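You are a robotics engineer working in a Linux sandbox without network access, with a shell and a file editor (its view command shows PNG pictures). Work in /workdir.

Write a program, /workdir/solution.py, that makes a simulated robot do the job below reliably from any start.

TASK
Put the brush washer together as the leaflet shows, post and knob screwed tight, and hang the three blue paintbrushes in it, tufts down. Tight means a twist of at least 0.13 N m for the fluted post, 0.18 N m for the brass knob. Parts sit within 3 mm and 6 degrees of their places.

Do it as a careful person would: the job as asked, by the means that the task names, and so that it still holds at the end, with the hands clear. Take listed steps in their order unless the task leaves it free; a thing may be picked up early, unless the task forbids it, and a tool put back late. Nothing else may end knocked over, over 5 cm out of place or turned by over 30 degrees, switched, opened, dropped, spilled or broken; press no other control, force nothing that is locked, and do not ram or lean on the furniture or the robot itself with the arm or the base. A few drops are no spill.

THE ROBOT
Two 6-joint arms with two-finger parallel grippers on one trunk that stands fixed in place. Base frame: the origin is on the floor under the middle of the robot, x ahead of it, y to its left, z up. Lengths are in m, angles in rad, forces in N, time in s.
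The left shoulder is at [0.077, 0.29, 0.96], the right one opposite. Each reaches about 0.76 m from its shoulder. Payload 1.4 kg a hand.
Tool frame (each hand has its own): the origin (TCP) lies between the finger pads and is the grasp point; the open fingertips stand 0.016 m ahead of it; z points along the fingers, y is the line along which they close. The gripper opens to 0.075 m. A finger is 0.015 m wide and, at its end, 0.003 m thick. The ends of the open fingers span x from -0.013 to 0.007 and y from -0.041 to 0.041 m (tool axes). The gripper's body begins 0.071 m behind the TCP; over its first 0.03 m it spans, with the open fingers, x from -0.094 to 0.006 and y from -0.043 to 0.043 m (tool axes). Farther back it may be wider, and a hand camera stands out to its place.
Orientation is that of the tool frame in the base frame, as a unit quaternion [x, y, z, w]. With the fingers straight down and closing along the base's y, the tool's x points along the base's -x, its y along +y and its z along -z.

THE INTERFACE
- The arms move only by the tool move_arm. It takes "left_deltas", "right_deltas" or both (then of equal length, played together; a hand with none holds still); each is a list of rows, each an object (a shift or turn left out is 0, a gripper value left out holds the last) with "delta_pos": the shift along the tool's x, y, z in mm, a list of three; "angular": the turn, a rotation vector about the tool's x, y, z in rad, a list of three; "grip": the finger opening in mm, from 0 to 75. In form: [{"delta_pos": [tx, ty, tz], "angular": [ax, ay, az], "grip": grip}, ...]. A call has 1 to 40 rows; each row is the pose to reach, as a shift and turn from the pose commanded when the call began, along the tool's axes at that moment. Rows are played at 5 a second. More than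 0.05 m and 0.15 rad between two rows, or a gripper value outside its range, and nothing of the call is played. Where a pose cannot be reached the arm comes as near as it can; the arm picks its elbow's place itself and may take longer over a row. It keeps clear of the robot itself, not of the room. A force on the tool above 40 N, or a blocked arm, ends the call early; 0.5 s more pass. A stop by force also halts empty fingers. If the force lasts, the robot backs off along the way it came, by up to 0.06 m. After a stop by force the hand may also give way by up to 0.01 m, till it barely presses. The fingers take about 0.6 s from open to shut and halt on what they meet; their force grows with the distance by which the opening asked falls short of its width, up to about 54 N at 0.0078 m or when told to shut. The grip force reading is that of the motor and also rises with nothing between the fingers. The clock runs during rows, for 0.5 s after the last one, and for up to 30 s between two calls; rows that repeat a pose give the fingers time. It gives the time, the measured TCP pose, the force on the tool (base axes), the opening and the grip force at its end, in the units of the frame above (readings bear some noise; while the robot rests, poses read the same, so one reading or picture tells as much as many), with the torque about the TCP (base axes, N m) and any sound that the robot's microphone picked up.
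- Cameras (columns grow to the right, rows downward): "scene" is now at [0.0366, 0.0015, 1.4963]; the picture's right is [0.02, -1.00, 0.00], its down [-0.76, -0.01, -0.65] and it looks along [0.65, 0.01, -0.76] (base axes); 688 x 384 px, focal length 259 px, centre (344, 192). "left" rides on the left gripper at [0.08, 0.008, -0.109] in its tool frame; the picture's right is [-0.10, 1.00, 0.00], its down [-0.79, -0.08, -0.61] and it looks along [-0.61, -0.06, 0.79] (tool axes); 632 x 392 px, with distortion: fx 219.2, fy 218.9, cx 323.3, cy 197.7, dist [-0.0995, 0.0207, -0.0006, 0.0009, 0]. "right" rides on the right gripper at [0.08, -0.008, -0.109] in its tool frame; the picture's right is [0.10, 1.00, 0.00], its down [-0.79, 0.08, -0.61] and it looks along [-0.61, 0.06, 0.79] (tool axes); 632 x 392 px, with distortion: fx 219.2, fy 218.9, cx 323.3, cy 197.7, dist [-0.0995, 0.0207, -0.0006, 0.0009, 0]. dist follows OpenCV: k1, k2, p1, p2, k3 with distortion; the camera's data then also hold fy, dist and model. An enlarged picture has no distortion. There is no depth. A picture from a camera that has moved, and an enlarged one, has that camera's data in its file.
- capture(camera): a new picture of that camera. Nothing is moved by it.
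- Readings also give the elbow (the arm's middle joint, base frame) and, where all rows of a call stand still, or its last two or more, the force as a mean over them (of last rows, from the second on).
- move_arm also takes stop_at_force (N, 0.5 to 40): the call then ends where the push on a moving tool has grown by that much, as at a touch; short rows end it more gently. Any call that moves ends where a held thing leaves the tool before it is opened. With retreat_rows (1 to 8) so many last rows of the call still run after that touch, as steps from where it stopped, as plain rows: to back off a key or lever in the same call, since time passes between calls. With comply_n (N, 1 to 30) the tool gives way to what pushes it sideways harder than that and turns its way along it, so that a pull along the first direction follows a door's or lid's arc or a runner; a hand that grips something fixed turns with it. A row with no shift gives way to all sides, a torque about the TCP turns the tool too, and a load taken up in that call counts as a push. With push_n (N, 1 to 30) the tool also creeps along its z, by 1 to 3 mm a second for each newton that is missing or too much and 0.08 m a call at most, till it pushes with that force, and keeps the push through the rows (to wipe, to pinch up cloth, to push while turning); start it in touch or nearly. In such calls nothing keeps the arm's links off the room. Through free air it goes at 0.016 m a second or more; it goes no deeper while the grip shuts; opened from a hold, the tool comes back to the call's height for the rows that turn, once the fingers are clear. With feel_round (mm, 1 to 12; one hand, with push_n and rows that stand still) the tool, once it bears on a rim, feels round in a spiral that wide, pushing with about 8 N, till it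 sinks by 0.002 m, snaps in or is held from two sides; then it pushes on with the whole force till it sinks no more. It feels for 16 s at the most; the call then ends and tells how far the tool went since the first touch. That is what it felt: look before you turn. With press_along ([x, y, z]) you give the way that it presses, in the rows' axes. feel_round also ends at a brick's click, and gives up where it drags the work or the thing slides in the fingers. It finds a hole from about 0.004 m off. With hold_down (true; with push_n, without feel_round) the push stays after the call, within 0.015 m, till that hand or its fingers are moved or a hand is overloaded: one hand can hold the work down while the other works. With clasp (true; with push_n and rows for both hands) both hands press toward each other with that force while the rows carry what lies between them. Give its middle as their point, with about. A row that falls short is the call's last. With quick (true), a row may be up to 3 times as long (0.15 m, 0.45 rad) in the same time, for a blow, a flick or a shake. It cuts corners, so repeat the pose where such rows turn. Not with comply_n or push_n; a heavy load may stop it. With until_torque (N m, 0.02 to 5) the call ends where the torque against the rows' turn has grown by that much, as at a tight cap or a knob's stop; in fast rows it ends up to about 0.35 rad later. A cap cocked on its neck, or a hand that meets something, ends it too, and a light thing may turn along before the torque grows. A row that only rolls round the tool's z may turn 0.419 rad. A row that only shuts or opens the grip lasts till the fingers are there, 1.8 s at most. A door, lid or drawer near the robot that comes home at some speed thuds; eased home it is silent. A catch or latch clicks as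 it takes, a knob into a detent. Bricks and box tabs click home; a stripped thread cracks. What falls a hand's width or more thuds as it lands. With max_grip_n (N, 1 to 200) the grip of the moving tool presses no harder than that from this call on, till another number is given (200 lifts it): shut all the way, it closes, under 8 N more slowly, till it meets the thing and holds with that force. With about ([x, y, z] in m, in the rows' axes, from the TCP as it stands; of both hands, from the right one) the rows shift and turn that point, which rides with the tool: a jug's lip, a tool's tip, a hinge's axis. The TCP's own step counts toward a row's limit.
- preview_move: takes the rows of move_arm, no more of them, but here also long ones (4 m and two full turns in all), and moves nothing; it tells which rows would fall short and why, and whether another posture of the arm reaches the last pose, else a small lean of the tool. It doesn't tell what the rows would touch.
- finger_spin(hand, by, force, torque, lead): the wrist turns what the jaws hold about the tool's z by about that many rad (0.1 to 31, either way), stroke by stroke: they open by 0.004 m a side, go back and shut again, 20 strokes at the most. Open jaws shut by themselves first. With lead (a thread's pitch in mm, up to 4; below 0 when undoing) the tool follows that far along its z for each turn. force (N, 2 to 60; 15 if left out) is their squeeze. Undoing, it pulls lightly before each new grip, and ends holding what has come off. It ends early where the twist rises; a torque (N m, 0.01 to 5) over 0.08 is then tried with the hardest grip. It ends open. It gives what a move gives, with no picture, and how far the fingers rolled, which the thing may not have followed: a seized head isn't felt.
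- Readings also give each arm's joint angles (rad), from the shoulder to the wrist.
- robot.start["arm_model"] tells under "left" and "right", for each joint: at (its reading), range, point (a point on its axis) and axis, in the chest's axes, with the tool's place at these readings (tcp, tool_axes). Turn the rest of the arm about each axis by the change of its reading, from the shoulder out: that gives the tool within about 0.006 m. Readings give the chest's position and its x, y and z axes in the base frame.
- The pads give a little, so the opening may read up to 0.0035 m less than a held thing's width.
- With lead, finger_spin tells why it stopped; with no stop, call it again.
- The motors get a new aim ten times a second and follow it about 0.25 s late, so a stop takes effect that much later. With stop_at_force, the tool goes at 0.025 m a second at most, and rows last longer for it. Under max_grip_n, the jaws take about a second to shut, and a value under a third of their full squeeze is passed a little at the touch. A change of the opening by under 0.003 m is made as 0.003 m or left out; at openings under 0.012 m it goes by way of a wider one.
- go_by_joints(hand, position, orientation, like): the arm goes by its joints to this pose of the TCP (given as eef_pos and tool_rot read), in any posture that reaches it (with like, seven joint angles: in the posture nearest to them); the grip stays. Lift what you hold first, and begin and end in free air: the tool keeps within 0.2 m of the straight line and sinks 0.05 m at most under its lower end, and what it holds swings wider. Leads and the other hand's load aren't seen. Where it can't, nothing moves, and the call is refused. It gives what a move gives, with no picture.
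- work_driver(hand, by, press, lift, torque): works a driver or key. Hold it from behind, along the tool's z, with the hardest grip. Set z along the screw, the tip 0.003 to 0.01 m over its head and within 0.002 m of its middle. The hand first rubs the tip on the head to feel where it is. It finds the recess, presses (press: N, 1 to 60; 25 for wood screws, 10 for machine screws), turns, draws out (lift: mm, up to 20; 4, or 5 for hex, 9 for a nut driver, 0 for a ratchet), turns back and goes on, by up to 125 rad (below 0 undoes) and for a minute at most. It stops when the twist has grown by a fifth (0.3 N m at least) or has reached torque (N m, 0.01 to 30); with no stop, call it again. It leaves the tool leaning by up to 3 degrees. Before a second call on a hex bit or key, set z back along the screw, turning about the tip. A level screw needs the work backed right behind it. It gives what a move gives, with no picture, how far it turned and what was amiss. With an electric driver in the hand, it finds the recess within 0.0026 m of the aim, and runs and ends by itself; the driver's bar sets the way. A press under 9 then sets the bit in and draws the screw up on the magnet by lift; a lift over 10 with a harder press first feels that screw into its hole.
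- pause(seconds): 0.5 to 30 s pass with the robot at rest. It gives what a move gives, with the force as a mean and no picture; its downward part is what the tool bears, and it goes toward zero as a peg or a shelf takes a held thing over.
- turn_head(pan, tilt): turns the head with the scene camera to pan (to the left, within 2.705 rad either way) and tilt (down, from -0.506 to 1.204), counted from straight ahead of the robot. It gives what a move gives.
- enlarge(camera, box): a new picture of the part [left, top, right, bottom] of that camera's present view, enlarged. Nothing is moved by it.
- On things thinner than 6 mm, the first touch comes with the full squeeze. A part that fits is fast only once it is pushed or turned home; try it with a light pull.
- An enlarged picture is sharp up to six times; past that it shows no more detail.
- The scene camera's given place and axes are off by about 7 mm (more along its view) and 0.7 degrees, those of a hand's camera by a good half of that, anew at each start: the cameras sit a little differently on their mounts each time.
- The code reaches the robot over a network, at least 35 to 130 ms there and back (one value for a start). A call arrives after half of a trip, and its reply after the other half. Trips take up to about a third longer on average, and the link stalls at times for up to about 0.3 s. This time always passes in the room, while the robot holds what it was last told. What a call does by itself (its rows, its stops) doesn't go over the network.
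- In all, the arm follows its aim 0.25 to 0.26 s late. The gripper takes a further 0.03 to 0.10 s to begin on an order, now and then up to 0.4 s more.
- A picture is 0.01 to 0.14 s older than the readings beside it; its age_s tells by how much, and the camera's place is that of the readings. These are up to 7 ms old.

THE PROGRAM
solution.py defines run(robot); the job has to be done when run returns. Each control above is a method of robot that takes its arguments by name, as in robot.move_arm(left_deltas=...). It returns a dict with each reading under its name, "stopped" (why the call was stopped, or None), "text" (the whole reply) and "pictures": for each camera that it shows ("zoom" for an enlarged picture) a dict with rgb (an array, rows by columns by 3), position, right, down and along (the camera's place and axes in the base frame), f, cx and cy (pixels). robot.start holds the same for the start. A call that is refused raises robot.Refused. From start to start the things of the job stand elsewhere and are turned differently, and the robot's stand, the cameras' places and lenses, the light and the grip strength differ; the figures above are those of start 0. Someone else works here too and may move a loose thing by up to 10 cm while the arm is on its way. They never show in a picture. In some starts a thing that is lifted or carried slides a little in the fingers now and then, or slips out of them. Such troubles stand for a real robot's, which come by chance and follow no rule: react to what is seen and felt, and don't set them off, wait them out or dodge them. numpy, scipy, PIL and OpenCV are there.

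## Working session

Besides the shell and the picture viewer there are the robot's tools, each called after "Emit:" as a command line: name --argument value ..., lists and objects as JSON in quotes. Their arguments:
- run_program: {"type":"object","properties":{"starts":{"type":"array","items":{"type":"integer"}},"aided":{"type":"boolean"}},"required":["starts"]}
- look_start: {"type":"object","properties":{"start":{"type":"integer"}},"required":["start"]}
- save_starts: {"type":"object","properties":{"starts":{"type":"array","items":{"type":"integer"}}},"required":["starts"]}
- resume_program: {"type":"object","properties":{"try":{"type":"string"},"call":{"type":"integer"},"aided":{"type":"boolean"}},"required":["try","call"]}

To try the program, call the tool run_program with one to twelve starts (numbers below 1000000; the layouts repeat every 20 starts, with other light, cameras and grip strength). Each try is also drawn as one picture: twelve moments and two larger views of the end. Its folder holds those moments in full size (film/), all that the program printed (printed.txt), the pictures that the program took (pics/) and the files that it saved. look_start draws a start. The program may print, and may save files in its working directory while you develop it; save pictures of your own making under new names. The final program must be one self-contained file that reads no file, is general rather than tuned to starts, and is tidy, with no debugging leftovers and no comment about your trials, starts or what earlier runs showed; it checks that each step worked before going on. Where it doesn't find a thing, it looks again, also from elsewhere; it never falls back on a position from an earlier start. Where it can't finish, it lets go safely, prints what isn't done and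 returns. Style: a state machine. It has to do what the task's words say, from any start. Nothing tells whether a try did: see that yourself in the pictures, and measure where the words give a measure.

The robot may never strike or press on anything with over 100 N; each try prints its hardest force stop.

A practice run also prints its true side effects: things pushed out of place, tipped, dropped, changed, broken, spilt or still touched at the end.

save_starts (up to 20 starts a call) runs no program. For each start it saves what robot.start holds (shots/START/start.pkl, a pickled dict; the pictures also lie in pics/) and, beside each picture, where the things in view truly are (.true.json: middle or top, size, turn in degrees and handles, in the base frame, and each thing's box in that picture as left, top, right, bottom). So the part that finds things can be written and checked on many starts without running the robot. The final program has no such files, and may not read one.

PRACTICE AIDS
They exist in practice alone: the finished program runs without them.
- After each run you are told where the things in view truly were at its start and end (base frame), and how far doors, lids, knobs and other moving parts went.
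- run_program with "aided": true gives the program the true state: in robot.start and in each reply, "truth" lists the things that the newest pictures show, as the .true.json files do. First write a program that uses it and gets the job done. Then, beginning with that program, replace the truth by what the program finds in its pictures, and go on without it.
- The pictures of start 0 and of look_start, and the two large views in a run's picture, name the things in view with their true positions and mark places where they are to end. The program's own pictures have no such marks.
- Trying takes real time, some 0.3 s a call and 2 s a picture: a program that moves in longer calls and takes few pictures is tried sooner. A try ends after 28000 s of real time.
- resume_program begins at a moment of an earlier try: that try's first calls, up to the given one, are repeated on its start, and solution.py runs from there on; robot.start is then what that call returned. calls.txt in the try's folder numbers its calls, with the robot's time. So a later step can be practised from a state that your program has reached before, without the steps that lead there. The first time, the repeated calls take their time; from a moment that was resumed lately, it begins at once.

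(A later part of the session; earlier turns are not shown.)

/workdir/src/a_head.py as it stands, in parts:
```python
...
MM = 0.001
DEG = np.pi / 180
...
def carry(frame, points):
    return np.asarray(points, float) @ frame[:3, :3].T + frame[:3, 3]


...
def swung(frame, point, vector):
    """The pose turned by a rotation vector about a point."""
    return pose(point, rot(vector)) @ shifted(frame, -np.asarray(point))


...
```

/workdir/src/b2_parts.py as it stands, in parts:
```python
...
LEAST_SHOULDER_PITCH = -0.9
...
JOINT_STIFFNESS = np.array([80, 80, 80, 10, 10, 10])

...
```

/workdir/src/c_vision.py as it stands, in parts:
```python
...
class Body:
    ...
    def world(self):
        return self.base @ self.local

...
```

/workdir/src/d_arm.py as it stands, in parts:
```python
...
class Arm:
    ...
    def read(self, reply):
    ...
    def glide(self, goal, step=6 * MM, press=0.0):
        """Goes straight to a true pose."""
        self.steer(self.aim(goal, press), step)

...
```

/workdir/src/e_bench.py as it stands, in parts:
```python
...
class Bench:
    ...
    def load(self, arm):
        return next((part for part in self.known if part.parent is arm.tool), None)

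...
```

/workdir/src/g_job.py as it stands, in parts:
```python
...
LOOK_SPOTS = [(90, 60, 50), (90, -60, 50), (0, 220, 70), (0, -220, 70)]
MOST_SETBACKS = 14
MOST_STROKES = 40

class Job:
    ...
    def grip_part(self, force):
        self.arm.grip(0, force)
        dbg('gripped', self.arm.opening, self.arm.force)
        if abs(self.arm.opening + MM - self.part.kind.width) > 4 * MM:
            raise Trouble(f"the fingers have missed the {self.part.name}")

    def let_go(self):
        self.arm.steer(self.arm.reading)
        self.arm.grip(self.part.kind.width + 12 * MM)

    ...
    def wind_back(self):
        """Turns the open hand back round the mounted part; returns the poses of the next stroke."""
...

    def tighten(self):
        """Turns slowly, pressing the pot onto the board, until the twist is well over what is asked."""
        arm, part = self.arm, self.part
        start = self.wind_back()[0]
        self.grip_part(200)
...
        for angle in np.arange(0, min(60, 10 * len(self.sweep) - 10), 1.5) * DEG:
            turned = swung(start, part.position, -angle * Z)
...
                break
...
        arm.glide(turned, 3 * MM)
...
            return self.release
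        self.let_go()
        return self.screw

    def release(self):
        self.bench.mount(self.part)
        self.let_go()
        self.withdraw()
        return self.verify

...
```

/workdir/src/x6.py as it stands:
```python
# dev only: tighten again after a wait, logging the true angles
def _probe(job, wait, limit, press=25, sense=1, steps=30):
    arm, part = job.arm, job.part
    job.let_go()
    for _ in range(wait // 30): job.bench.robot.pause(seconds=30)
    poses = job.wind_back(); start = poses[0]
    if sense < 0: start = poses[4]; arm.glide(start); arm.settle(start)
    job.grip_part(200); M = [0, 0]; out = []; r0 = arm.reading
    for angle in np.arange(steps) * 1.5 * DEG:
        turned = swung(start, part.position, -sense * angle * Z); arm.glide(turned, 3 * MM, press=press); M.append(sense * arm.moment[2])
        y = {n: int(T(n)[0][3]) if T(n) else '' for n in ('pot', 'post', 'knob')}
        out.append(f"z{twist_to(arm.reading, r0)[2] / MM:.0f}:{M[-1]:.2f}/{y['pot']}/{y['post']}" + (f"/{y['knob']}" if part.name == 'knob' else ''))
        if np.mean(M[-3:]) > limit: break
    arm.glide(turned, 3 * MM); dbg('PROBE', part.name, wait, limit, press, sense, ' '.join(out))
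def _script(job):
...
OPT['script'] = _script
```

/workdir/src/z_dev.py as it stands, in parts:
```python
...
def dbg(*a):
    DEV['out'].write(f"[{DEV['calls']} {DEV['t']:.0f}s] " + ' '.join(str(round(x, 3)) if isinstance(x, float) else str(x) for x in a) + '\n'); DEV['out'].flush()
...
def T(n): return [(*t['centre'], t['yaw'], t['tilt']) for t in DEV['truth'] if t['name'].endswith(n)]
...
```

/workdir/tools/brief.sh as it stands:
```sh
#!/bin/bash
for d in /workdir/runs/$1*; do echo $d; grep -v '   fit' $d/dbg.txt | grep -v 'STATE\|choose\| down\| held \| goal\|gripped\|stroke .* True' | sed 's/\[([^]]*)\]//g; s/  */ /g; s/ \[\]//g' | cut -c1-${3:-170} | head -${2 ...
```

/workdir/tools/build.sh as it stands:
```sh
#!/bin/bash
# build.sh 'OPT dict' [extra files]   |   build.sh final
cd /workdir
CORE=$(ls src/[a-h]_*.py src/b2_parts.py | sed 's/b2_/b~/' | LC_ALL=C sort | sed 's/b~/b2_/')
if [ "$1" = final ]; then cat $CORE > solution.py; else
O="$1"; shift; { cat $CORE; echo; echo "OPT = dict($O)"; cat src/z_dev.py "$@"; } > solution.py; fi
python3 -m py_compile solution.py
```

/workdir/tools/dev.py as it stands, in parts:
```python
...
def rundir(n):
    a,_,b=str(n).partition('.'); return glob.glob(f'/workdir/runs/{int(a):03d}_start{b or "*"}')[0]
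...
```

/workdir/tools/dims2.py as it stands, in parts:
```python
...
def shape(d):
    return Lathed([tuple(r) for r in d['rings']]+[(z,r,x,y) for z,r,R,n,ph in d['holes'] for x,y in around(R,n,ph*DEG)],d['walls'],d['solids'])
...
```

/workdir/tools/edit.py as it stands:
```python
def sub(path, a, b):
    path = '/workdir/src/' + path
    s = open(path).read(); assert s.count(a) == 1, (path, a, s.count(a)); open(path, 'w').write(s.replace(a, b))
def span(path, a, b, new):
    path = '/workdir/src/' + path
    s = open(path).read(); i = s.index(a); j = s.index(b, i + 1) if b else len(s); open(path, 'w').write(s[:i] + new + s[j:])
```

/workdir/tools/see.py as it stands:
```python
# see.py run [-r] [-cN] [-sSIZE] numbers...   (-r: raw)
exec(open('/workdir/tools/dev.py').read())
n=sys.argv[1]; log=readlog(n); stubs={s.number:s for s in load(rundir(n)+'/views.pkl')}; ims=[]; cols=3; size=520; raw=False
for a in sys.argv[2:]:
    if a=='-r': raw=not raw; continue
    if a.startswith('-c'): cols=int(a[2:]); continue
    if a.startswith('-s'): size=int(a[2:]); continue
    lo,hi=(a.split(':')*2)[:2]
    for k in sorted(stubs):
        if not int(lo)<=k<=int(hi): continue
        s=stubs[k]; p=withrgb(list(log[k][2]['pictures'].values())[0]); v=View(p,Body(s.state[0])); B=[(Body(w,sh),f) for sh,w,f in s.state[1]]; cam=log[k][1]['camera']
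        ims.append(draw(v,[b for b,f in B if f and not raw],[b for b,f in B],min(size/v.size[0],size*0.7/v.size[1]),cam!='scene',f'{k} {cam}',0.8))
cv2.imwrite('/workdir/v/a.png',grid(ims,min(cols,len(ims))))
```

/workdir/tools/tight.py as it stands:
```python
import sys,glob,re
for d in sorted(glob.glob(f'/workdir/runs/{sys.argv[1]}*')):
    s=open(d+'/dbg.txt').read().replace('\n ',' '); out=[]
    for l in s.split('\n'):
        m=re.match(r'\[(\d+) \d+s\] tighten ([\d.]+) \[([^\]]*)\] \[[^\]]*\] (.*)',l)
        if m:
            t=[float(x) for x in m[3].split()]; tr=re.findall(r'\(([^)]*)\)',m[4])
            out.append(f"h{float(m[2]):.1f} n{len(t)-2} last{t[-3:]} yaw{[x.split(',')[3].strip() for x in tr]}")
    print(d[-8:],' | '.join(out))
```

```bash
cd /workdir; grep 'PROBE\|EXTRA' runs/021_start21/dbg.txt
```

```text
[38 558s] PROBE post 0 0.4 25 1 z-5:0.00/-89/-110 z-5:0.06/-89/-110 z-5:0.03/-89/-110 z-5:0.05/-89/-110 z-5:0.01/-89/-110 z-6:0.00/-89/-110 z-6:0.10/-89/-110 z-6:0.03/-89/-110 z-6:0.10/-89/-110 z-7:0.13/-89/-110 z-7:0.14/-89/-110 z-7:0.20/-89/-110 z-7:0.25/-89/-111 z-7:0.24/-89/-111 z-7:0.24/-89/-111 z-7:0.24/-89/-111 z-7:0.21/-89/-112 z-8:0.22/-90/-112 z-8:0.19/-90/-112 z-8:0.15/-90/-112 z-8:0.18/-90/-112 z-9:0.16/-90/-112 z-9:0.12/-90/-112 z-9:0.09/-90/-112 z-9:0.04/-90/-112 z-9:0.05/-90/-113 z-10:0.03/-90/-113 z-10:0.03/-90/-113 z-10:0.02/-90/-113 z-10:0.06/-90/-113
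[77 607s] PROBE post 0 0.4 15 1 z-3:0.07/-90/-113 z-3:0.12/-90/-113 z-3:0.19/-90/-113 z-3:0.08/-90/-113 z-3:0.15/-90/-114 z-3:0.16/-90/-114 z-3:0.08/-91/-114 z-4:0.05/-91/-114 z-4:0.05/-91/-114 z-4:0.07/-91/-114 z-4:0.13/-91/-114 z-4:0.10/-91/-114 z-4:0.27/-91/-114 z-4:0.26/-91/-114 z-4:0.25/-91/-115 z-4:0.27/-91/-115 z-4:0.31/-92/-116 z-4:0.30/-92/-117 z-4:0.28/-94/-118 z-4:0.31/-94/-119 z-4:0.32/-95/-120 z-4:0.29/-96/-121 z-4:0.32/-97/-122 z-4:0.30/-97/-123 z-4:0.27/-98/-123 z-4:0.23/-98/-124 z-4:0.25/-98/-124 z-4:0.20/-98/-124 z-4:0.20/-98/-124 z-5:0.22/-98/-124
[116 654s] PROBE post 0 0.4 8 1 z-2:0.06/-99/-125 z-2:0.13/-99/-125 z-2:0.20/-100/-126 z-2:0.17/-101/-128 z-2:0.20/-103/-129 z-2:0.23/-104/-130 z-2:0.15/-105/-132 z-2:0.18/-106/-133 z-2:0.35/-108/-135 z-2:0.30/-109/-136 z-2:0.14/-110/-137 z-2:0.21/-112/-139 z-1:0.14/-114/-141 z-2:0.15/-115/-142 z-2:0.18/-116/-143 z-2:0.16/-117/-145 z-2:0.17/-119/-146 z-2:0.19/-120/-148 z-2:0.20/-121/-149 z-2:0.21/-123/-150 z-2:0.19/-124/-152 z-2:0.17/-125/-153 z-2:0.21/-127/-154 z-2:0.17/-129/-156 z-2:0.19/-129/-157 z-2:0.18/-131/-159 z-2:0.18/-132/-160 z-2:0.19/-134/-162 z-2:0.17/-135/-164 z-2:0.21/-137/-165
[156 704s] PROBE post 0 0.4 15 1 z-3:-0.01/-138/-166 z-3:0.08/-138/-166 z-3:0.06/-138/-166 z-3:0.07/-138/-166 z-3:0.06/-138/-166 z-4:0.16/-138/-166 z-3:0.11/-138/-167 z-3:0.21/-138/-167 z-4:0.26/-139/-167 z-4:0.29/-139/-167 z-4:0.32/-140/-168 z-4:0.29/-140/-169 z-4:0.34/-141/-170 z-4:0.32/-141/-170 z-4:0.33/-142/-171 z-4:0.34/-142/-172 z-4:0.25/-142/-172 z-4:0.24/-142/-172 z-4:0.25/-143/-172 z-4:0.25/-143/-172 z-4:0.22/-143/-172 z-4:0.20/-143/-173 z-4:0.21/-143/-173 z-5:0.10/-143/-173 z-5:0.16/-143/-173 z-5:0.11/-143/-173 z-5:0.10/-143/-173 z-5:0.05/-143/-173 z-5:0.03/-143/-173 z-5:0.08/-143/-173
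```

```bash
cd /workdir; cat > /tmp/e.py <<'E'
exec(open('/workdir/tools/edit.py').read())
span('g_job.py','    def tighten(self):','    def release(self)','''    def tighten(self):
        """Turns slowly, pressing the pot onto the board, until the twist is well over what is asked."""
        arm, part = self.arm, self.part
        start = self.wind_back()[0]
        self.grip_part(200)
        torques, tightness = [0.0, 0.0], 0.0
        for angle in np.arange(0, min(60, 10 * len(self.sweep) - 10), 1.5) * DEG:
            turned = swung(start, part.position, -angle * Z)
            arm.glide(turned, 3 * MM, press=21)
            torques.append(arm.moment[2] - WRIST_FRICTION)
            tightness = max(tightness, np.mean(torques[-3:]) / part.kind.torque)
            if tightness > 1.6:
                break
        dbg('tighten', self.height / MM, np.array(torques) + WRIST_FRICTION, arm.force, T('pot'), T(part.name))
        arm.glide(turned, 3 * MM)
        if tightness > 1.35:
            print(f"The {part.name} is tightened to {tightness * part.kind.torque:.2f} N m.")
            return self.release
        self.let_go()
        return self.screw

''')
sub('b2_parts.py','JOINT_STIFFNESS =','WRIST_FRICTION = 0.04\nJOINT_STIFFNESS =')
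E
python3 /tmp/e.py; sed -i 's/^    for p in (25, 15, 8, 15).*/    _probe(job, 300, 0.26, press=21); _probe(job, 0, 0.6, press=21, sense=-1, steps=24)/' src/x6.py;  tools/build.sh "resume='/workdir/runs/019_start21/st/0521_release.pkl', fits=0" src/x6.py
```

```text
(no output)
```

Emit:
resume_program --try "019_start21" --call 521 --aided true

```text
start 21: the program ran to its end; ended at 1447 s after 54 calls; force stops 0; side effects: washer knob is still touched; picture: runs/022_start21/film.png
truly, at the start (base frame, m): washer sieve middle [0.365, 0.074, 0.753], turned 89.0 degrees; brush holder disc middle [0.592, 0.252, 0.752], turned 144.0 degrees; blue paintbrush middle [0.459, -0.265, 0.758], turned -90.0 degrees; blue paintbrush middle [0.459, -0.34, 0.758], turned -90.0 degrees; blue paintbrush middle [0.459, -0.415, 0.758], turned -90.0 degrees; fluted post middle [0.39, 0.215, 0.787], turned -90.0 degrees; brass knob middle [0.454, 0.228, 0.75], turned -81.0 degrees; washer pot middle [0.47, -0.095, 0.767], turned -90.0 degrees; brush washer board middle [0.44, -0.095, 0.744], turned -90.0 degrees
truly, at the end (base frame, m): washer sieve middle [0.471, -0.094, 0.772], turned 120.0 degrees; brush holder disc middle [0.47, -0.094, 0.853], turned 50.0 degrees; blue paintbrush middle [0.46, -0.264, 0.758], turned -90.0 degrees; fluted post middle [0.47, -0.094, 0.828], turned -114.0 degrees; brass knob middle [0.47, -0.094, 0.872], turned -108.0 degrees; washer pot middle [0.47, -0.094, 0.768], turned -93.0 degrees; brush washer board middle [0.44, -0.095, 0.744], turned -90.0 degrees; brush washer leaflet middle [0.736, -0.085, 0.863], turned -89.0 degrees
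```

```bash
cd /workdir; grep 'PROBE\|EXTRA\|Error' runs/022_start21/dbg.txt
```

```text
[21 1400s] PROBE knob 300 0.26 21 1 z-3:0.06/-92/-127/-123 z-3:0.13/-92/-127/-123 z-3:0.30/-92/-127/-123 z-3:0.32/-92/-127/-124 z-3:0.36/-92/-128/-125
[54 1446s] PROBE knob 0 0.6 21 -1 z-4:-0.06/-94/-129/-127 z-4:0.05/-94/-129/-127 z-4:0.11/-94/-129/-127 z-4:0.07/-94/-129/-127 z-5:0.06/-94/-129/-127 z-5:-0.00/-94/-129/-126 z-5:-0.01/-94/-129/-126 z-5:0.12/-94/-129/-126 z-5:0.08/-93/-129/-126 z-5:0.21/-93/-129/-126 z-6:0.32/-93/-128/-125 z-6:0.19/-93/-128/-125 z-6:0.20/-93/-128/-124 z-6:0.13/-93/-127/-124 z-6:0.27/-93/-127/-123 z-6:0.30/-93/-126/-122 z-6:0.26/-93/-125/-120 z-6:0.22/-93/-123/-119 z-6:0.22/-93/-122/-117 z-6:0.19/-93/-121/-115 z-6:0.14/-93/-119/-114 z-6:0.13/-93/-118/-112 z-6:0.06/-93/-116/-110 z-7:0.10/-93/-115/-109
```

```bash
cd /workdir; cat > /tmp/e.py <<'E'
exec(open('/workdir/tools/edit.py').read())
span('g_job.py','    def tighten(self):','    def release(self)','''    def tighten(self):
        """Turns slowly, pressing the pot onto the board, until the twist is well over what is asked."""
        arm, part = self.arm, self.part
        start = self.wind_back()[0]
        self.grip_part(200)
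        torques, peak = [0.0, 0.0], 0.0
        for angle in np.arange(0, min(60, 10 * len(self.sweep) - 10), 1.5) * DEG:
            turned = swung(start, part.position, -angle * Z)
            arm.glide(turned, 3 * MM, press=20)
            torques.append(arm.moment[2])
            peak = max(peak, np.mean(torques[-3:]))
            if peak > FIRM_TORQUE:
                break
        dbg('tighten', self.height / MM, np.array(torques), arm.force, T('pot'), T(part.name))
        arm.glide(turned, 3 * MM)
        if peak > part.kind.torque + TORQUE_MARGIN:
            print(f"The {part.name} is tightened with {peak:.2f} N m.")
            return self.release
        self.let_go()
        return self.screw

''')
sub('b2_parts.py','WRIST_FRICTION = 0.04\n','')
sub('g_job.py','MOST_SETBACKS = 14\n','FIRM_TORQUE = 0.33\nTORQUE_MARGIN = 0.1\nMOST_SETBACKS = 14\n')
E
python3 /tmp/e.py; tools/build.sh ""; grep -c _probe solution.py; sed -i 's/last{t\[-3:\]}/peak{max(sum(t[k:k+3])\/3 for k in range(len(t))):.2f}/' tools/tight.py
```

```text
0
```

Emit:
run_program --starts '[20,23,24,28,29,32,34,37,38,39,55,51]' --aided true

```text
start 20: the program ran to its end; ended at 1520 s after 830 calls; force stops 0; side effects: none; picture: runs/023_start20/film.png
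truly, at the start (base frame, m): washer sieve middle [0.397, 0.174, 0.753], turned -80.0 degrees; brush holder disc middle [0.542, 0.194, 0.752], turned -6.0 degrees; blue paintbrush middle [0.509, -0.215, 0.758], turned -90.0 degrees; blue paintbrush middle [0.509, -0.29, 0.758], turned -90.0 degrees; blue paintbrush middle [0.509, -0.365, 0.758], turned -90.0 degrees; fluted post middle [0.44, 0.265, 0.787], turned -90.0 degrees; brass knob middle [0.489, 0.34, 0.75], turned 50.0 degrees
truly, at the end (base frame, m): washer sieve middle [0.516, -0.048, 0.771], turned -113.0 degrees; brush holder disc middle [0.516, -0.047, 0.853], turned -81.0 degrees; blue paintbrush middle [0.483, -0.052, 0.868], turned -75.0 degrees; blue paintbrush middle [0.537, -0.074, 0.868], turned -54.0 degrees; blue paintbrush middle [0.529, -0.015, 0.868], turned -120.0 degrees; fluted post middle [0.516, -0.048, 0.828], turned -121.0 degrees; brass knob middle [0.516, -0.048, 0.872], turned 16.0 degrees
The post is tightened with 0.34 N m.
The knob is tightened with 0.32 N m.
The brush washer is put together and the brushes hang in it.

start 23: the program ran to its end; ended at 1331 s after 722 calls; force stops 0; side effects: none; picture: runs/023_start23/film.png
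truly, at the start (base frame, m): washer sieve middle [0.336, 0.276, 0.753], turned 74.0 degrees; brush holder disc middle [0.539, 0.225, 0.752], turned 60.0 degrees; blue paintbrush middle [0.459, -0.115, 0.758], turned -90.0 degrees; blue paintbrush middle [0.459, -0.19, 0.758], turned -90.0 degrees; blue paintbrush middle [0.459, -0.265, 0.758], turned -90.0 degrees; fluted post middle [0.39, 0.365, 0.787], turned -90.0 degrees; brass knob middle [0.435, 0.31, 0.75], turned 125.0 degrees; washer pot middle [0.47, 0.055, 0.767], turned -90.0 degrees; brush washer board middle [0.44, 0.055, 0.744], turned -90.0 degrees
truly, at the end (base frame, m): washer sieve middle [0.471, 0.056, 0.771], turned 39.0 degrees; brush holder disc middle [0.471, 0.056, 0.853], turned 53.0 degrees; blue paintbrush middle [0.44, 0.044, 0.868], turned -85.0 degrees; blue paintbrush middle [0.498, 0.037, 0.868], turned -54.0 degrees; blue paintbrush middle [0.475, 0.092, 0.868], turned -104.0 degrees; fluted post middle [0.471, 0.056, 0.828], turned -110.0 degrees; brass knob middle [0.471, 0.056, 0.872], turned -179.0 degrees
The post is tightened with 0.37 N m.
Setback: the left arm stopped in row 12 (left hand): the held thing left the tool; the commanded pose is now the measured one
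The knob is tightened with 0.33 N m.
The brush washer is put together and the brushes hang in it.

start 24: the program ran to its end; ended at 1330 s after 727 calls; force stops 0; side effects: none; picture: runs/023_start24/film.png
truly, at the start (base frame, m): washer sieve middle [0.31, 0.147, 0.753], turned -144.0 degrees; brush holder disc middle [0.445, 0.205, 0.752], turned 168.0 degrees; blue paintbrush middle [0.359, -0.165, 0.758], turned -90.0 degrees; blue paintbrush middle [0.359, -0.24, 0.758], turned -90.0 degrees; blue paintbrush middle [0.359, -0.315, 0.758], turned -90.0 degrees; fluted post middle [0.29, 0.315, 0.787], turned -90.0 degrees; brass knob middle [0.215, 0.343, 0.75], turned 67.0 degrees; washer pot middle [0.37, 0.005, 0.767], turned -90.0 degrees; brush washer board middle [0.34, 0.005, 0.744], turned -90.0 degrees; brush washer leaflet middle [0.656, 0.077, 0.863], turned -88.0 degrees
truly, at the end (base frame, m): washer sieve middle [0.368, 0.008, 0.771], turned -159.0 degrees; brush holder disc middle [0.367, 0.007, 0.853], turned 58.0 degrees; blue paintbrush middle [0.338, -0.008, 0.868], turned -60.0 degrees; blue paintbrush middle [0.368, 0.043, 0.868], turned -109.0 degrees; blue paintbrush middle [0.397, -0.009, 0.868], turned -50.0 degrees; fluted post middle [0.367, 0.008, 0.828], turned -177.0 degrees; brass knob middle [0.367, 0.008, 0.872], turned 14.0 degrees
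Setback: the right arm stopped in row 6 (right hand): the held thing left the tool; the commanded pose is now the measured one
The post is tightened with 0.33 N m.
The knob is tightened with 0.34 N m.
Setback: the right arm has no clear way
The brush washer is put together and the brushes hang in it.

start 28: the program ran to its end; ended at 1275 s after 706 calls; force stops 0; side effects: none; picture: runs/023_start28/film.png
truly, at the start (base frame, m): washer sieve middle [0.248, 0.112, 0.753], turned 95.0 degrees; brush holder disc middle [0.458, 0.077, 0.752], turned -22.0 degrees; blue paintbrush middle [0.359, -0.265, 0.758], turned -90.0 degrees; blue paintbrush middle [0.359, -0.34, 0.758], turned -90.0 degrees; blue paintbrush middle [0.359, -0.415, 0.758], turned -90.0 degrees; fluted post middle [0.29, 0.215, 0.787], turned -90.0 degrees; brass knob middle [0.47, 0.284, 0.75], turned -34.0 degrees; washer pot middle [0.37, -0.095, 0.767], turned -90.0 degrees; brush washer board middle [0.34, -0.095, 0.744], turned -90.0 degrees; brush washer leaflet middle [0.649, -0.136, 0.863], turned -92.0 degrees
truly, at the end (base frame, m): washer sieve middle [0.368, -0.096, 0.771], turned 47.0 degrees; brush holder disc middle [0.367, -0.096, 0.853], turned -79.0 degrees; blue paintbrush middle [0.335, -0.102, 0.868], turned -31.0 degrees; blue paintbrush middle [0.38, -0.064, 0.868], turned -122.0 degrees; blue paintbrush middle [0.391, -0.122, 0.868], turned -52.0 degrees; fluted post middle [0.368, -0.096, 0.828], turned -86.0 degrees; brass knob middle [0.368, -0.096, 0.872], turned -82.0 degrees; washer pot middle [0.368, -0.096, 0.767], turned -97.0 degrees; brush washer board middle [0.34, -0.095, 0.744], turned -90.0 degrees
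The post is tightened with 0.35 N m.
The knob is tightened with 0.34 N m.
The brush washer is put together and the brushes hang in it.

start 29: the program ran to its end; ended at 1348 s after 717 calls; force stops 0; side effects: none; picture: runs/023_start29/film.png
truly, at the start (base frame, m): washer sieve middle [0.341, 0.172, 0.753], turned 99.0 degrees; brush holder disc middle [0.515, 0.305, 0.752], turned -90.0 degrees; blue paintbrush middle [0.459, -0.065, 0.758], turned -90.0 degrees; blue paintbrush middle [0.459, -0.14, 0.758], turned -90.0 degrees; blue paintbrush middle [0.459, -0.215, 0.758], turned -90.0 degrees; fluted post middle [0.39, 0.415, 0.787], turned -90.0 degrees; brass knob middle [0.307, 0.395, 0.75], turned 126.0 degrees; washer pot middle [0.47, 0.105, 0.767], turned -90.0 degrees; brush washer board middle [0.44, 0.105, 0.744], turned -90.0 degrees
truly, at the end (base frame, m): washer sieve middle [0.47, 0.106, 0.771], turned 79.0 degrees; brush holder disc middle [0.47, 0.106, 0.853], turned 175.0 degrees; blue paintbrush middle [0.44, 0.091, 0.868], turned -155.0 degrees; blue paintbrush middle [0.498, 0.086, 0.868], turned -63.0 degrees; blue paintbrush middle [0.473, 0.14, 0.868], turned -122.0 degrees; fluted post middle [0.47, 0.106, 0.828], turned -123.0 degrees; brass knob middle [0.47, 0.106, 0.872], turned 62.0 degrees
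The post is tightened with 0.29 N m.
The knob is tightened with 0.34 N m.
The brush washer is put together and the brushes hang in it.

start 32: the program ran to its end; ended at 1319 s after 722 calls; force stops 0; side effects: none; picture: runs/023_start32/film.png
truly, at the start (base frame, m): washer sieve middle [0.321, 0.191, 0.753], turned 157.0 degrees; brush holder disc middle [0.512, 0.262, 0.752], turned -63.0 degrees; blue paintbrush middle [0.409, -0.115, 0.758], turned -90.0 degrees; blue paintbrush middle [0.409, -0.19, 0.758], turned -90.0 degrees; blue paintbrush middle [0.409, -0.265, 0.758], turned -90.0 degrees; fluted post middle [0.34, 0.365, 0.787], turned -90.0 degrees; brass knob middle [0.407, 0.374, 0.75], turned -66.0 degrees; washer pot middle [0.42, 0.055, 0.767], turned -90.0 degrees; brush washer board middle [0.39, 0.055, 0.744], turned -90.0 degrees; brush washer leaflet middle [0.737, 0.024, 0.863], turned -78.0 degrees
truly, at the end (base frame, m): washer sieve middle [0.421, 0.056, 0.771], turned 133.0 degrees; brush holder disc middle [0.42, 0.056, 0.853], turned -60.0 degrees; blue paintbrush middle [0.392, 0.039, 0.868], turned -58.0 degrees; blue paintbrush middle [0.451, 0.039, 0.868], turned -50.0 degrees; blue paintbrush middle [0.42, 0.092, 0.868], turned -100.0 degrees; fluted post middle [0.42, 0.056, 0.828], turned -121.0 degrees; brass knob middle [0.42, 0.056, 0.872], turned -96.0 degrees
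The post is tightened with 0.34 N m.
The knob is tightened with 0.34 N m.
The brush washer is put together and the brushes hang in it.

start 34: the program ran to its end; ended at 1592 s after 923 calls; force stops 0; side effects: none; picture: runs/023_start34/film.png
truly, at the start (base frame, m): washer sieve middle [0.391, 0.191, 0.753], turned -64.0 degrees; brush holder disc middle [0.631, 0.164, 0.752], turned 5.0 degrees; blue paintbrush middle [0.509, -0.165, 0.758], turned -90.0 degrees; blue paintbrush middle [0.509, -0.24, 0.758], turned -90.0 degrees; blue paintbrush middle [0.509, -0.315, 0.758], turned -90.0 degrees; fluted post middle [0.44, 0.315, 0.787], turned -90.0 degrees; brass knob middle [0.616, 0.391, 0.75], turned -41.0 degrees
truly, at the end (base frame, m): washer sieve middle [0.521, 0.004, 0.771], turned -76.0 degrees; brush holder disc middle [0.522, 0.005, 0.853], turned -74.0 degrees; blue paintbrush middle [0.53, 0.039, 0.868], turned 165.0 degrees; blue paintbrush middle [0.546, -0.017, 0.868], turned -41.0 degrees; blue paintbrush middle [0.489, -0.003, 0.868], turned -122.0 degrees; fluted post middle [0.521, 0.005, 0.828], turned -110.0 degrees; brass knob middle [0.521, 0.005, 0.872], turned -67.0 degrees
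The post is tightened with 0.41 N m.
The knob is tightened with 0.35 N m.
The brush washer is put together and the brushes hang in it.

start 37: the program ran to its end; ended at 1360 s after 743 calls; force stops 0; side effects: none; picture: runs/023_start37/film.png
truly, at the start (base frame, m): washer sieve middle [0.252, 0.175, 0.753], turned 71.0 degrees; brush holder disc middle [0.488, 0.269, 0.752], turned 9.0 degrees; blue paintbrush middle [0.359, -0.215, 0.758], turned -90.0 degrees; blue paintbrush middle [0.359, -0.29, 0.758], turned -90.0 degrees; blue paintbrush middle [0.359, -0.365, 0.758], turned -90.0 degrees; fluted post middle [0.29, 0.265, 0.787], turned -90.0 degrees; brass knob middle [0.348, 0.225, 0.75], turned 120.0 degrees; washer pot middle [0.37, -0.045, 0.767], turned -90.0 degrees; brush washer board middle [0.34, -0.045, 0.744], turned -90.0 degrees; brush washer leaflet middle [0.681, -0.058, 0.863], turned -100.0 degrees
truly, at the end (base frame, m): washer sieve middle [0.371, -0.043, 0.771], turned 29.0 degrees; brush holder disc middle [0.37, -0.043, 0.853], turned -67.0 degrees; blue paintbrush middle [0.398, -0.064, 0.868], turned -55.0 degrees; blue paintbrush middle [0.34, -0.057, 0.868], turned -87.0 degrees; blue paintbrush middle [0.375, -0.01, 0.868], turned -116.0 degrees; fluted post middle [0.37, -0.043, 0.828], turned -89.0 degrees; brass knob middle [0.37, -0.043, 0.872], turned 73.0 degrees
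The post is tightened with 0.31 N m.
Setback: the right arm fell short
The knob is tightened with 0.35 N m.
The brush washer is put together and the brushes hang in it.

start 38: the program ran to its end; ended at 1400 s after 743 calls; force stops 0; side effects: none; picture: runs/023_start38/film.png
truly, at the start (base frame, m): washer sieve middle [0.293, 0.213, 0.753], turned -117.0 degrees; brush holder disc middle [0.486, 0.249, 0.752], turned -13.0 degrees; blue paintbrush middle [0.41, -0.165, 0.758], turned -90.0 degrees; blue paintbrush middle [0.41, -0.24, 0.758], turned -90.0 degrees; blue paintbrush middle [0.41, -0.315, 0.758], turned -90.0 degrees; fluted post middle [0.34, 0.315, 0.787], turned -90.0 degrees; brass knob middle [0.525, 0.335, 0.75], turned 97.0 degrees; washer pot middle [0.42, 0.005, 0.767], turned -90.0 degrees; brush washer board middle [0.39, 0.005, 0.744], turned -90.0 degrees; brush washer leaflet middle [0.709, 0.055, 0.863], turned -86.0 degrees
truly, at the end (base frame, m): washer sieve middle [0.42, 0.005, 0.771], turned -124.0 degrees; brush holder disc middle [0.42, 0.005, 0.853], turned -70.0 degrees; blue paintbrush middle [0.389, -0.006, 0.868], turned -64.0 degrees; blue paintbrush middle [0.446, -0.016, 0.868], turned -55.0 degrees; blue paintbrush middle [0.427, 0.04, 0.868], turned -125.0 degrees; fluted post middle [0.42, 0.005, 0.828], turned -123.0 degrees; brass knob middle [0.42, 0.005, 0.872], turned 59.0 degrees
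The post is tightened with 0.29 N m.
The knob is tightened with 0.33 N m.
The brush washer is put together and the brushes hang in it.

start 39: the program ran to its end; ended at 1370 s after 751 calls; force stops 0; side effects: none; picture: runs/023_start39/film.png
truly, at the start (base frame, m): washer sieve middle [0.322, 0.039, 0.753], turned -104.0 degrees; brush holder disc middle [0.541, 0.339, 0.752], turned -9.0 degrees; blue paintbrush middle [0.46, -0.065, 0.758], turned -90.0 degrees; blue paintbrush middle [0.46, -0.14, 0.758], turned -90.0 degrees; blue paintbrush middle [0.46, -0.215, 0.758], turned -90.0 degrees; fluted post middle [0.39, 0.415, 0.787], turned -90.0 degrees; brass knob middle [0.4, 0.457, 0.75], turned 101.0 degrees; washer pot middle [0.47, 0.105, 0.767], turned -90.0 degrees; brush washer board middle [0.44, 0.105, 0.744], turned -90.0 degrees; brush washer leaflet middle [0.75, 0.066, 0.863], turned -84.0 degrees
truly, at the end (base frame, m): washer sieve middle [0.47, 0.107, 0.771], turned -87.0 degrees; brush holder disc middle [0.47, 0.106, 0.853], turned -63.0 degrees; blue paintbrush middle [0.44, 0.092, 0.868], turned -90.0 degrees; blue paintbrush middle [0.499, 0.088, 0.868], turned -58.0 degrees; blue paintbrush middle [0.471, 0.141, 0.868], turned -130.0 degrees; fluted post middle [0.469, 0.107, 0.828], turned -112.0 degrees; brass knob middle [0.469, 0.107, 0.872], turned 81.0 degrees
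The post is tightened with 0.31 N m.
Setback: the disc is not where it was
The knob is tightened with 0.36 N m.
The brush washer is put together and the brushes hang in it.

start 55: the program ran to its end; ended at 3856 s after 3400 calls; force stops 0; side effects: none; picture: runs/023_start55/film.png
truly, at the start (base frame, m): washer sieve middle [0.477, 0.071, 0.753], turned -88.0 degrees; brush holder disc middle [0.603, 0.081, 0.752], turned -152.0 degrees; blue paintbrush middle [0.509, -0.265, 0.758], turned -90.0 degrees; blue paintbrush middle [0.509, -0.34, 0.758], turned -90.0 degrees; blue paintbrush middle [0.509, -0.415, 0.758], turned -90.0 degrees; fluted post middle [0.44, 0.215, 0.787], turned -90.0 degrees; brass knob middle [0.555, 0.175, 0.75], turned 60.0 degrees
truly, at the end (base frame, m): washer sieve middle [0.515, -0.096, 0.771], turned -127.0 degrees; brush holder disc middle [0.514, -0.097, 0.853], turned 156.0 degrees; blue paintbrush middle [0.48, -0.1, 0.868], turned -131.0 degrees; blue paintbrush middle [0.53, -0.066, 0.868], turned -160.0 degrees; blue paintbrush middle [0.535, -0.123, 0.868], turned -51.0 degrees; fluted post middle [0.514, -0.096, 0.828], turned -112.0 degrees; brass knob middle [0.514, -0.096, 0.872], turned 17.0 degrees
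Setback: the sieve is not where it was
The post is tightened with 0.29 N m.
The knob is tightened with 0.34 N m.
Setback: the brush does not go in
Setback: the brush does not go in
Setback: the brush does not go in
Setback: the brush does not go in
Setback: the brush does not go in
Setback: the brush does not go in
The brush washer is put together and the brushes hang in it.

start 51: the program ran to its end; ended at 1237 s after 698 calls; force stops 0; side effects: none; picture: runs/023_start51/film.png
truly, at the start (base frame, m): washer sieve middle [0.226, 0.281, 0.753], turned 103.0 degrees; brush holder disc middle [0.439, 0.27, 0.752], turned 125.0 degrees; blue paintbrush middle [0.36, -0.065, 0.758], turned -90.0 degrees; blue paintbrush middle [0.36, -0.14, 0.758], turned -90.0 degrees; blue paintbrush middle [0.36, -0.215, 0.758], turned -90.0 degrees; fluted post middle [0.29, 0.415, 0.787], turned -90.0 degrees; brass knob middle [0.312, 0.371, 0.75], turned -143.0 degrees; washer pot middle [0.37, 0.105, 0.767], turned -90.0 degrees; brush washer board middle [0.34, 0.105, 0.744], turned -90.0 degrees; brush washer leaflet middle [0.67, 0.056, 0.863], turned -95.0 degrees
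truly, at the end (base frame, m): washer sieve middle [0.371, 0.105, 0.771], turned 136.0 degrees; brush holder disc middle [0.372, 0.104, 0.853], turned 67.0 degrees; blue paintbrush middle [0.346, 0.085, 0.868], turned -46.0 degrees; blue paintbrush middle [0.404, 0.092, 0.868], turned -42.0 degrees; blue paintbrush middle [0.369, 0.139, 0.868], turned -102.0 degrees; fluted post middle [0.371, 0.105, 0.828], turned -162.0 degrees; brass knob middle [0.371, 0.105, 0.872], turned 155.0 degrees; washer pot middle [0.371, 0.105, 0.767], turned -95.0 degrees; brush washer board middle [0.34, 0.105, 0.744], turned -90.0 degrees
The post is tightened with 0.36 N m.
The knob is tightened with 0.37 N m.
The brush washer is put together and the brushes hang in it.
```

```bash
cd /workdir; tools/brief.sh 023_start55 400 130 | awk '/seated knob/,0' | awk '!/lowered/ || n++<4' | head -40; k=$(grep -n 'STATE lower brush' runs/023_start55/dbg.txt | sed -n 4p | cut -d: -f1); sed -n "$k,$((k+22))p" runs/023_start55/dbg.txt | cut -c1-200; grep -B3 -A2 'TROUBLE' runs/023_start37/dbg.txt | cut -c1-220;  grep -B4 -A3 'no clear way' runs/023_start24/dbg.txt | cut -c1-200
```

```text
[587 1133s] seated knob [0.13 0.02 0.02] 0.146 
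[588 1144s] plan brush right 0.183 lean 80.0
[634 1199s] lowered [ 0.27 -0.39 66.57] 0.201
[655 1217s] lowered [ 0.63 -0.81 66.56] 0.433
[681 1240s] lowered [ 1. 1.05 66.61] 0.324
[707 1262s] lowered [ 1.1 1.07 66.54] 0.162
[935 1459s] TROUBLE lower the brush does not go in
[1299 1786s] TROUBLE lower the brush does not go in
[1327 1828s] plan brush left 0.305 lean 90.0
[1735 2198s] TROUBLE lower the brush does not go in
[2125 2553s] TROUBLE lower the brush does not go in
[2156 2595s] plan brush left 0.625 lean 90.0
[2575 2983s] TROUBLE lower the brush does not go in
[2982 3355s] TROUBLE lower the brush does not go in
[3012 3397s] plan brush left 0.321 lean 90.0
[3258 3641s] seated brush [ 1.33 -0.1 0.4 ] 0.206 
[3260 3654s] plan brush right 0.517 lean 85.0
[3321 3732s] seated brush [0.18 1.16 0.3 ] 0.087 
[3323 3746s] plan brush right 0.643 lean 85.0
[3392 3833s] seated brush [-0.31 -0.02 0.16] 0.059 
[3398 3849s] seated brush [ 1.22 -0.3 0.4 ] 0.193 
[3398 3849s] seated brush [0.33 1.25 0.3 ] 0.211 
[3398 3849s] seated brush [-0.25 -0.22 0.32] 0.207 
[687 1245s] STATE lower brush
[688 1248s] down [ 0.26  0.15 70.11] 0.531 [-0.9 -2.6 -1.2] [ 1.5  1.7 -0.1  0.4  0.4 -0.4]
[689 1249s] down [ 0.77  1.24 70.83] 0.278 [-0.7  0.   0. ] [ 1.   1.3 -1.2  0.1  0.3 -0.5]
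[690 1250s] down [-0.13  0.92 69.82] 0.161 [ 0.4 -0.7  0.7] [ 1.6  1.6 -1.7  0.1  0.2 -0.6]
[691 1251s] down [ 0.28  0.92 69.72] 0.193 [-0.1  0.   0. ] [ 1.5  1.7 -1.9 -0.1  0.1 -0.7]
[692 1252s] down [ 0.75  1.11 69.42] 0.202 [0.6 0.3 0.2] [ 1.1  1.7 -3.2 -0.2  0.2 -0.8]
[693 1253s] down [ 0.76  1.47 66.38] 0.148 [-1.  -1.8 -1. ] [ 1.   1.5 -1.6 -0.   0.2 -0.5]
[694 1254s] down [ 1.28  1.34 66.48] 0.666 [0.2 1.9 2.3] [ 0.3  1.7 -3.   0.2  0.8 -0.2]
[695 1255s] down [ 0.79  1.38 66.24] 0.581 [-0.8  1.3  1.4] [ 0.1  1.5 -3.   0.3  1.1 -0.5]
[696 1256s] down [ 0.39  1.61 66.21] 0.316 [-1.1 -1.3  0.1] [ 0.2  1.2 -3.4  0.2  0.7 -0.6]
[697 1257s] down [ 0.12  1.73 66.17] 0.363 [0.4 0.4 1.3] [ 0.5  0.8 -4.9 -0.2  0.8 -0.5]
[698 1258s] down [ 0.1   1.72 66.14] 0.191 [-1.5 -1.   0.9] [ 0.6  0.4 -5.2 -0.2  0.7 -0.6]
[699 1258s] down [ 0.27  1.78 66.1 ] 0.128 [-0.5  0.2  1.8] [ 0.7  0.  -5.4 -0.3  0.7 -0.5]
[700 1260s] down [ 0.83  0.78 65.82] 0.185 [-0.1 -0.4  1.2] [ 0.3  0.6 -5.4 -0.1  0.9 -0.5]
[701 1260s] down [ 0.46  1.2  65.84] 0.188 [-1.1 -1.5  1.1] [ 0.4  0.6 -5.7 -0.1  1.  -0.5]
[702 1261s] down [ 0.17  1.3  65.76] 0.281 [-0.3 -0.1  1.4] [ 0.6  0.6 -7.1 -0.1  1.2 -0.4]
[703 1262s] down [ 1.01  1.17 65.89] 0.265 [0.5 0.8 2.4] [-0.1  0.7 -8.7  0.2  1.2 -0.6]
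[704 1262s]    fit [704] tool[-0.2 -0.4 -0.2 -0.  -0.  -0. ] boa:1.00/39 pot:0.74/112 dis:0.85/67 kno:0.83/18 bru:0.74/39 pos:0.73/26 sie:1.00/24 0.2s
[705 1262s]    fit [705] tool[-0.2  0.6  0.7  0.   0.  -0. ] dis:0.84/57 kno:0.96/24 0.1s
[707 1262s]    fit [704, 705, 706, 707] brush[ 0.   0.  -0.1 -0.   0.   0. ] bru:0.90/277 0.1s
[707 1262s]    fit [704, 705, 706, 707] brush[ 0.9  0.  -0.2  0.  -3.   0. ] bru:0.89/277 0.1s
[707 1262s]    fit [704, 705, 706, 707] brush[ 0.9 -0.  -5.9 -0.   3.   0. ] bru:0.90/277 0.1s
[707 1262s]    fit [704, 705, 706, 707] brush[-2.1  0.   8.7  0.  -2.9  0. ] bru:0.90/277 0.1s
[313 579s] STATE choose disc
[313 579s] STATE plan knob
[314 583s] EXTRA move_arm {'right hand out of reach, approached as far as the arm can': "row 8 (row 8: the arm would meet the robot's body; short by 0.004 m and 0.017 rad)"}
[314 583s] TROUBLE plan the right arm fell short
[314 583s] STATE recover knob
[317 586s] STATE search knob
[567 1100s]    fit [564, 565, 566, 567] tool[ 0.5 -0.7 -0.   0.1  0.1  0.1] tool[-0.5  0.2  0.1 -0.  -0.   0. ] brush[-0.1  1.4 -0.   0.   0.1  0. ] pot[ 0.1 -0.6 -0.   0.  -0.1 -0.8] boa:0.96/247 pot
[567 1100s] seated brush [0.35 1.27 0.31] 0.088 [(0.367, 0.007, 0.767, -94.0, 0)] [(0.359, -0.164, 0.758, -90.0, 90), (0.368, 0.042, 0.868, -110.0, 0), (0.359, -0.314, 0.758, -90.0, 90)]
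[567 1100s] STATE choose brush
[567 1100s] STATE plan brush
[568 1108s] TROUBLE plan the right arm has no clear way
[568 1108s] STATE recover brush
[571 1119s] STATE search brush
[579 1125s]    fit [579] scene[ 0.1 -0.9  0.2  0.   0.   0. ] pot[-0.6  0.7 -0.  -0.  -0.  -0.4] boa:1.00/231 pot:0.82/120 dis:0.90/89 kno:0.93/29 bru:0.85/33 bru:0.85/71 bru:0.89/70 sie:1.00/13 0.2s
```

```bash
cd /workdir; python3 tools/see.py 23.55 -c3 -s560 631 632 633 634 -r 633 634; grep '^\[634 ' runs/023_start55/dbg.txt | tail -5 | cut -c1-300; grep 'choose pot' runs/023_start55/dbg.txt | cut -c1-420; grep 'seated knob' runs/023_start55/dbg.txt; cat > /tmp/q.py <<'E'
exec(open('/workdir/tools/dev.py').read())
d=rundir('23.55'); log=pickle.load(open(d+'/log.pkl','rb'))
for k in (587,634,655,3250):
    f=max(x for x in glob.glob(d+'/st/*') if int(os.path.basename(x)[:4])<=k); job=load(f); b=job.bench
    print(k,os.path.basename(f),'disc',b.disc.position/MM,round(np.arctan2(b.disc.world[1,0],b.disc.world[0,0])/DEG,1),'brush',carry(job.part.world,job.part.shape.height/2*Z)/MM,[(t['name'][-5:],t['centre'],t['yaw'],t['tilt']) for t in log[k][2]['truth'] if t['tilt']<45 and t['name'][-4:] in('disc','rush')])
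E
python3 /tmp/q.py
```

```text
[634 1199s]    choose brush 139/0.89/358 137/0.89/358 137/0.90/358 137/0.90/358 137/0.89/358 73/0.60/354
[634 1199s]    fit [631, 632, 633, 634] tool[ 0.1 -0.   0.   0.   0.  -0. ] tool[-0.  -0.1 -0.  -0.1 -0.   0.1] brush[-0.   0.   0.   0.   0.1 -0. ] pot[ 0.  -0.1 -0.   0.   0.   1.5] boa:0.99/81 pot:0.80/147 dis:0.76/309 kno:0.86/103 bru:0.90/274 bru:0.84/98 pos:0.71/41 sie:0.96/23 :0.92/78 :0.87/6
[634 1199s] held 0.0147 [-0.2  0.5 -0.5 -0.  -0.1  0.2] 0.898
[634 1199s] lowered [ 0.27 -0.39 66.57] 0.201
[634 1199s] STATE align brush
[11 7s]    choose pot 84/0.92/182 -6/0.23/160 -10/0.18/174 -7/0.24/173 0/0.00/0
[587 1133s]    choose pot 143/0.74/416 142/0.77/416 131/0.74/415 127/0.69/415 120/0.75/414 116/0.76/415 119/0.84/415 116/0.82/415 114/0.81/414 113/0.82/413 123/0.82/417 122/0.81/416 107/0.80/416 106/0.86/416 104/0.81/415 96/0.81/417 94/0.82/416 95/0.82/417 96/0.83/418 98/0.82/417 101/0.80/415 106/0.81/419 122/0.82/417 125/0.82/419 110/0.81/418 114/0.78/418 128/0.79/417 140/0.80/418 164/0.80/418 181/0.79/417 186/0.79/
[587 1133s] seated knob [0.13 0.02 0.02] 0.146 [(0.514, -0.096, 0.767, -99.0, 0)] [(0.514, -0.096, 0.872, 15.0, 0)]
587 0587_plan.pkl disc [515.62 -96.01 843.34] -86.2 brush [ 509.59 -340.07  758.45] [(' disc', [0.514, -0.097, 0.853], 154.0, 0)]
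634 0634_align.pkl disc [514.41 -96.8  843.33] -71.8 brush [537.36 -71.79 935.51] [(' disc', [0.514, -0.097, 0.853], 154.0, 0), ('brush', [0.536, -0.071, 0.934], -152.0, 0)]
655 0655_align.pkl disc [514.38 -96.63 843.32] -71.1 brush [537.41 -71.8  935.49] [(' disc', [0.514, -0.097, 0.853], 154.0, 0), ('brush', [0.537, -0.071, 0.934], -152.0, 1)]
3250 3218_lower.pkl disc [515.56 -97.13 842.86] -54.1 brush [530.7  -66.55 941.83] [(' disc', [0.514, -0.097, 0.853], 156.0, 0), ('brush', [0.529, -0.066, 0.869], -160.0, 1)]
```

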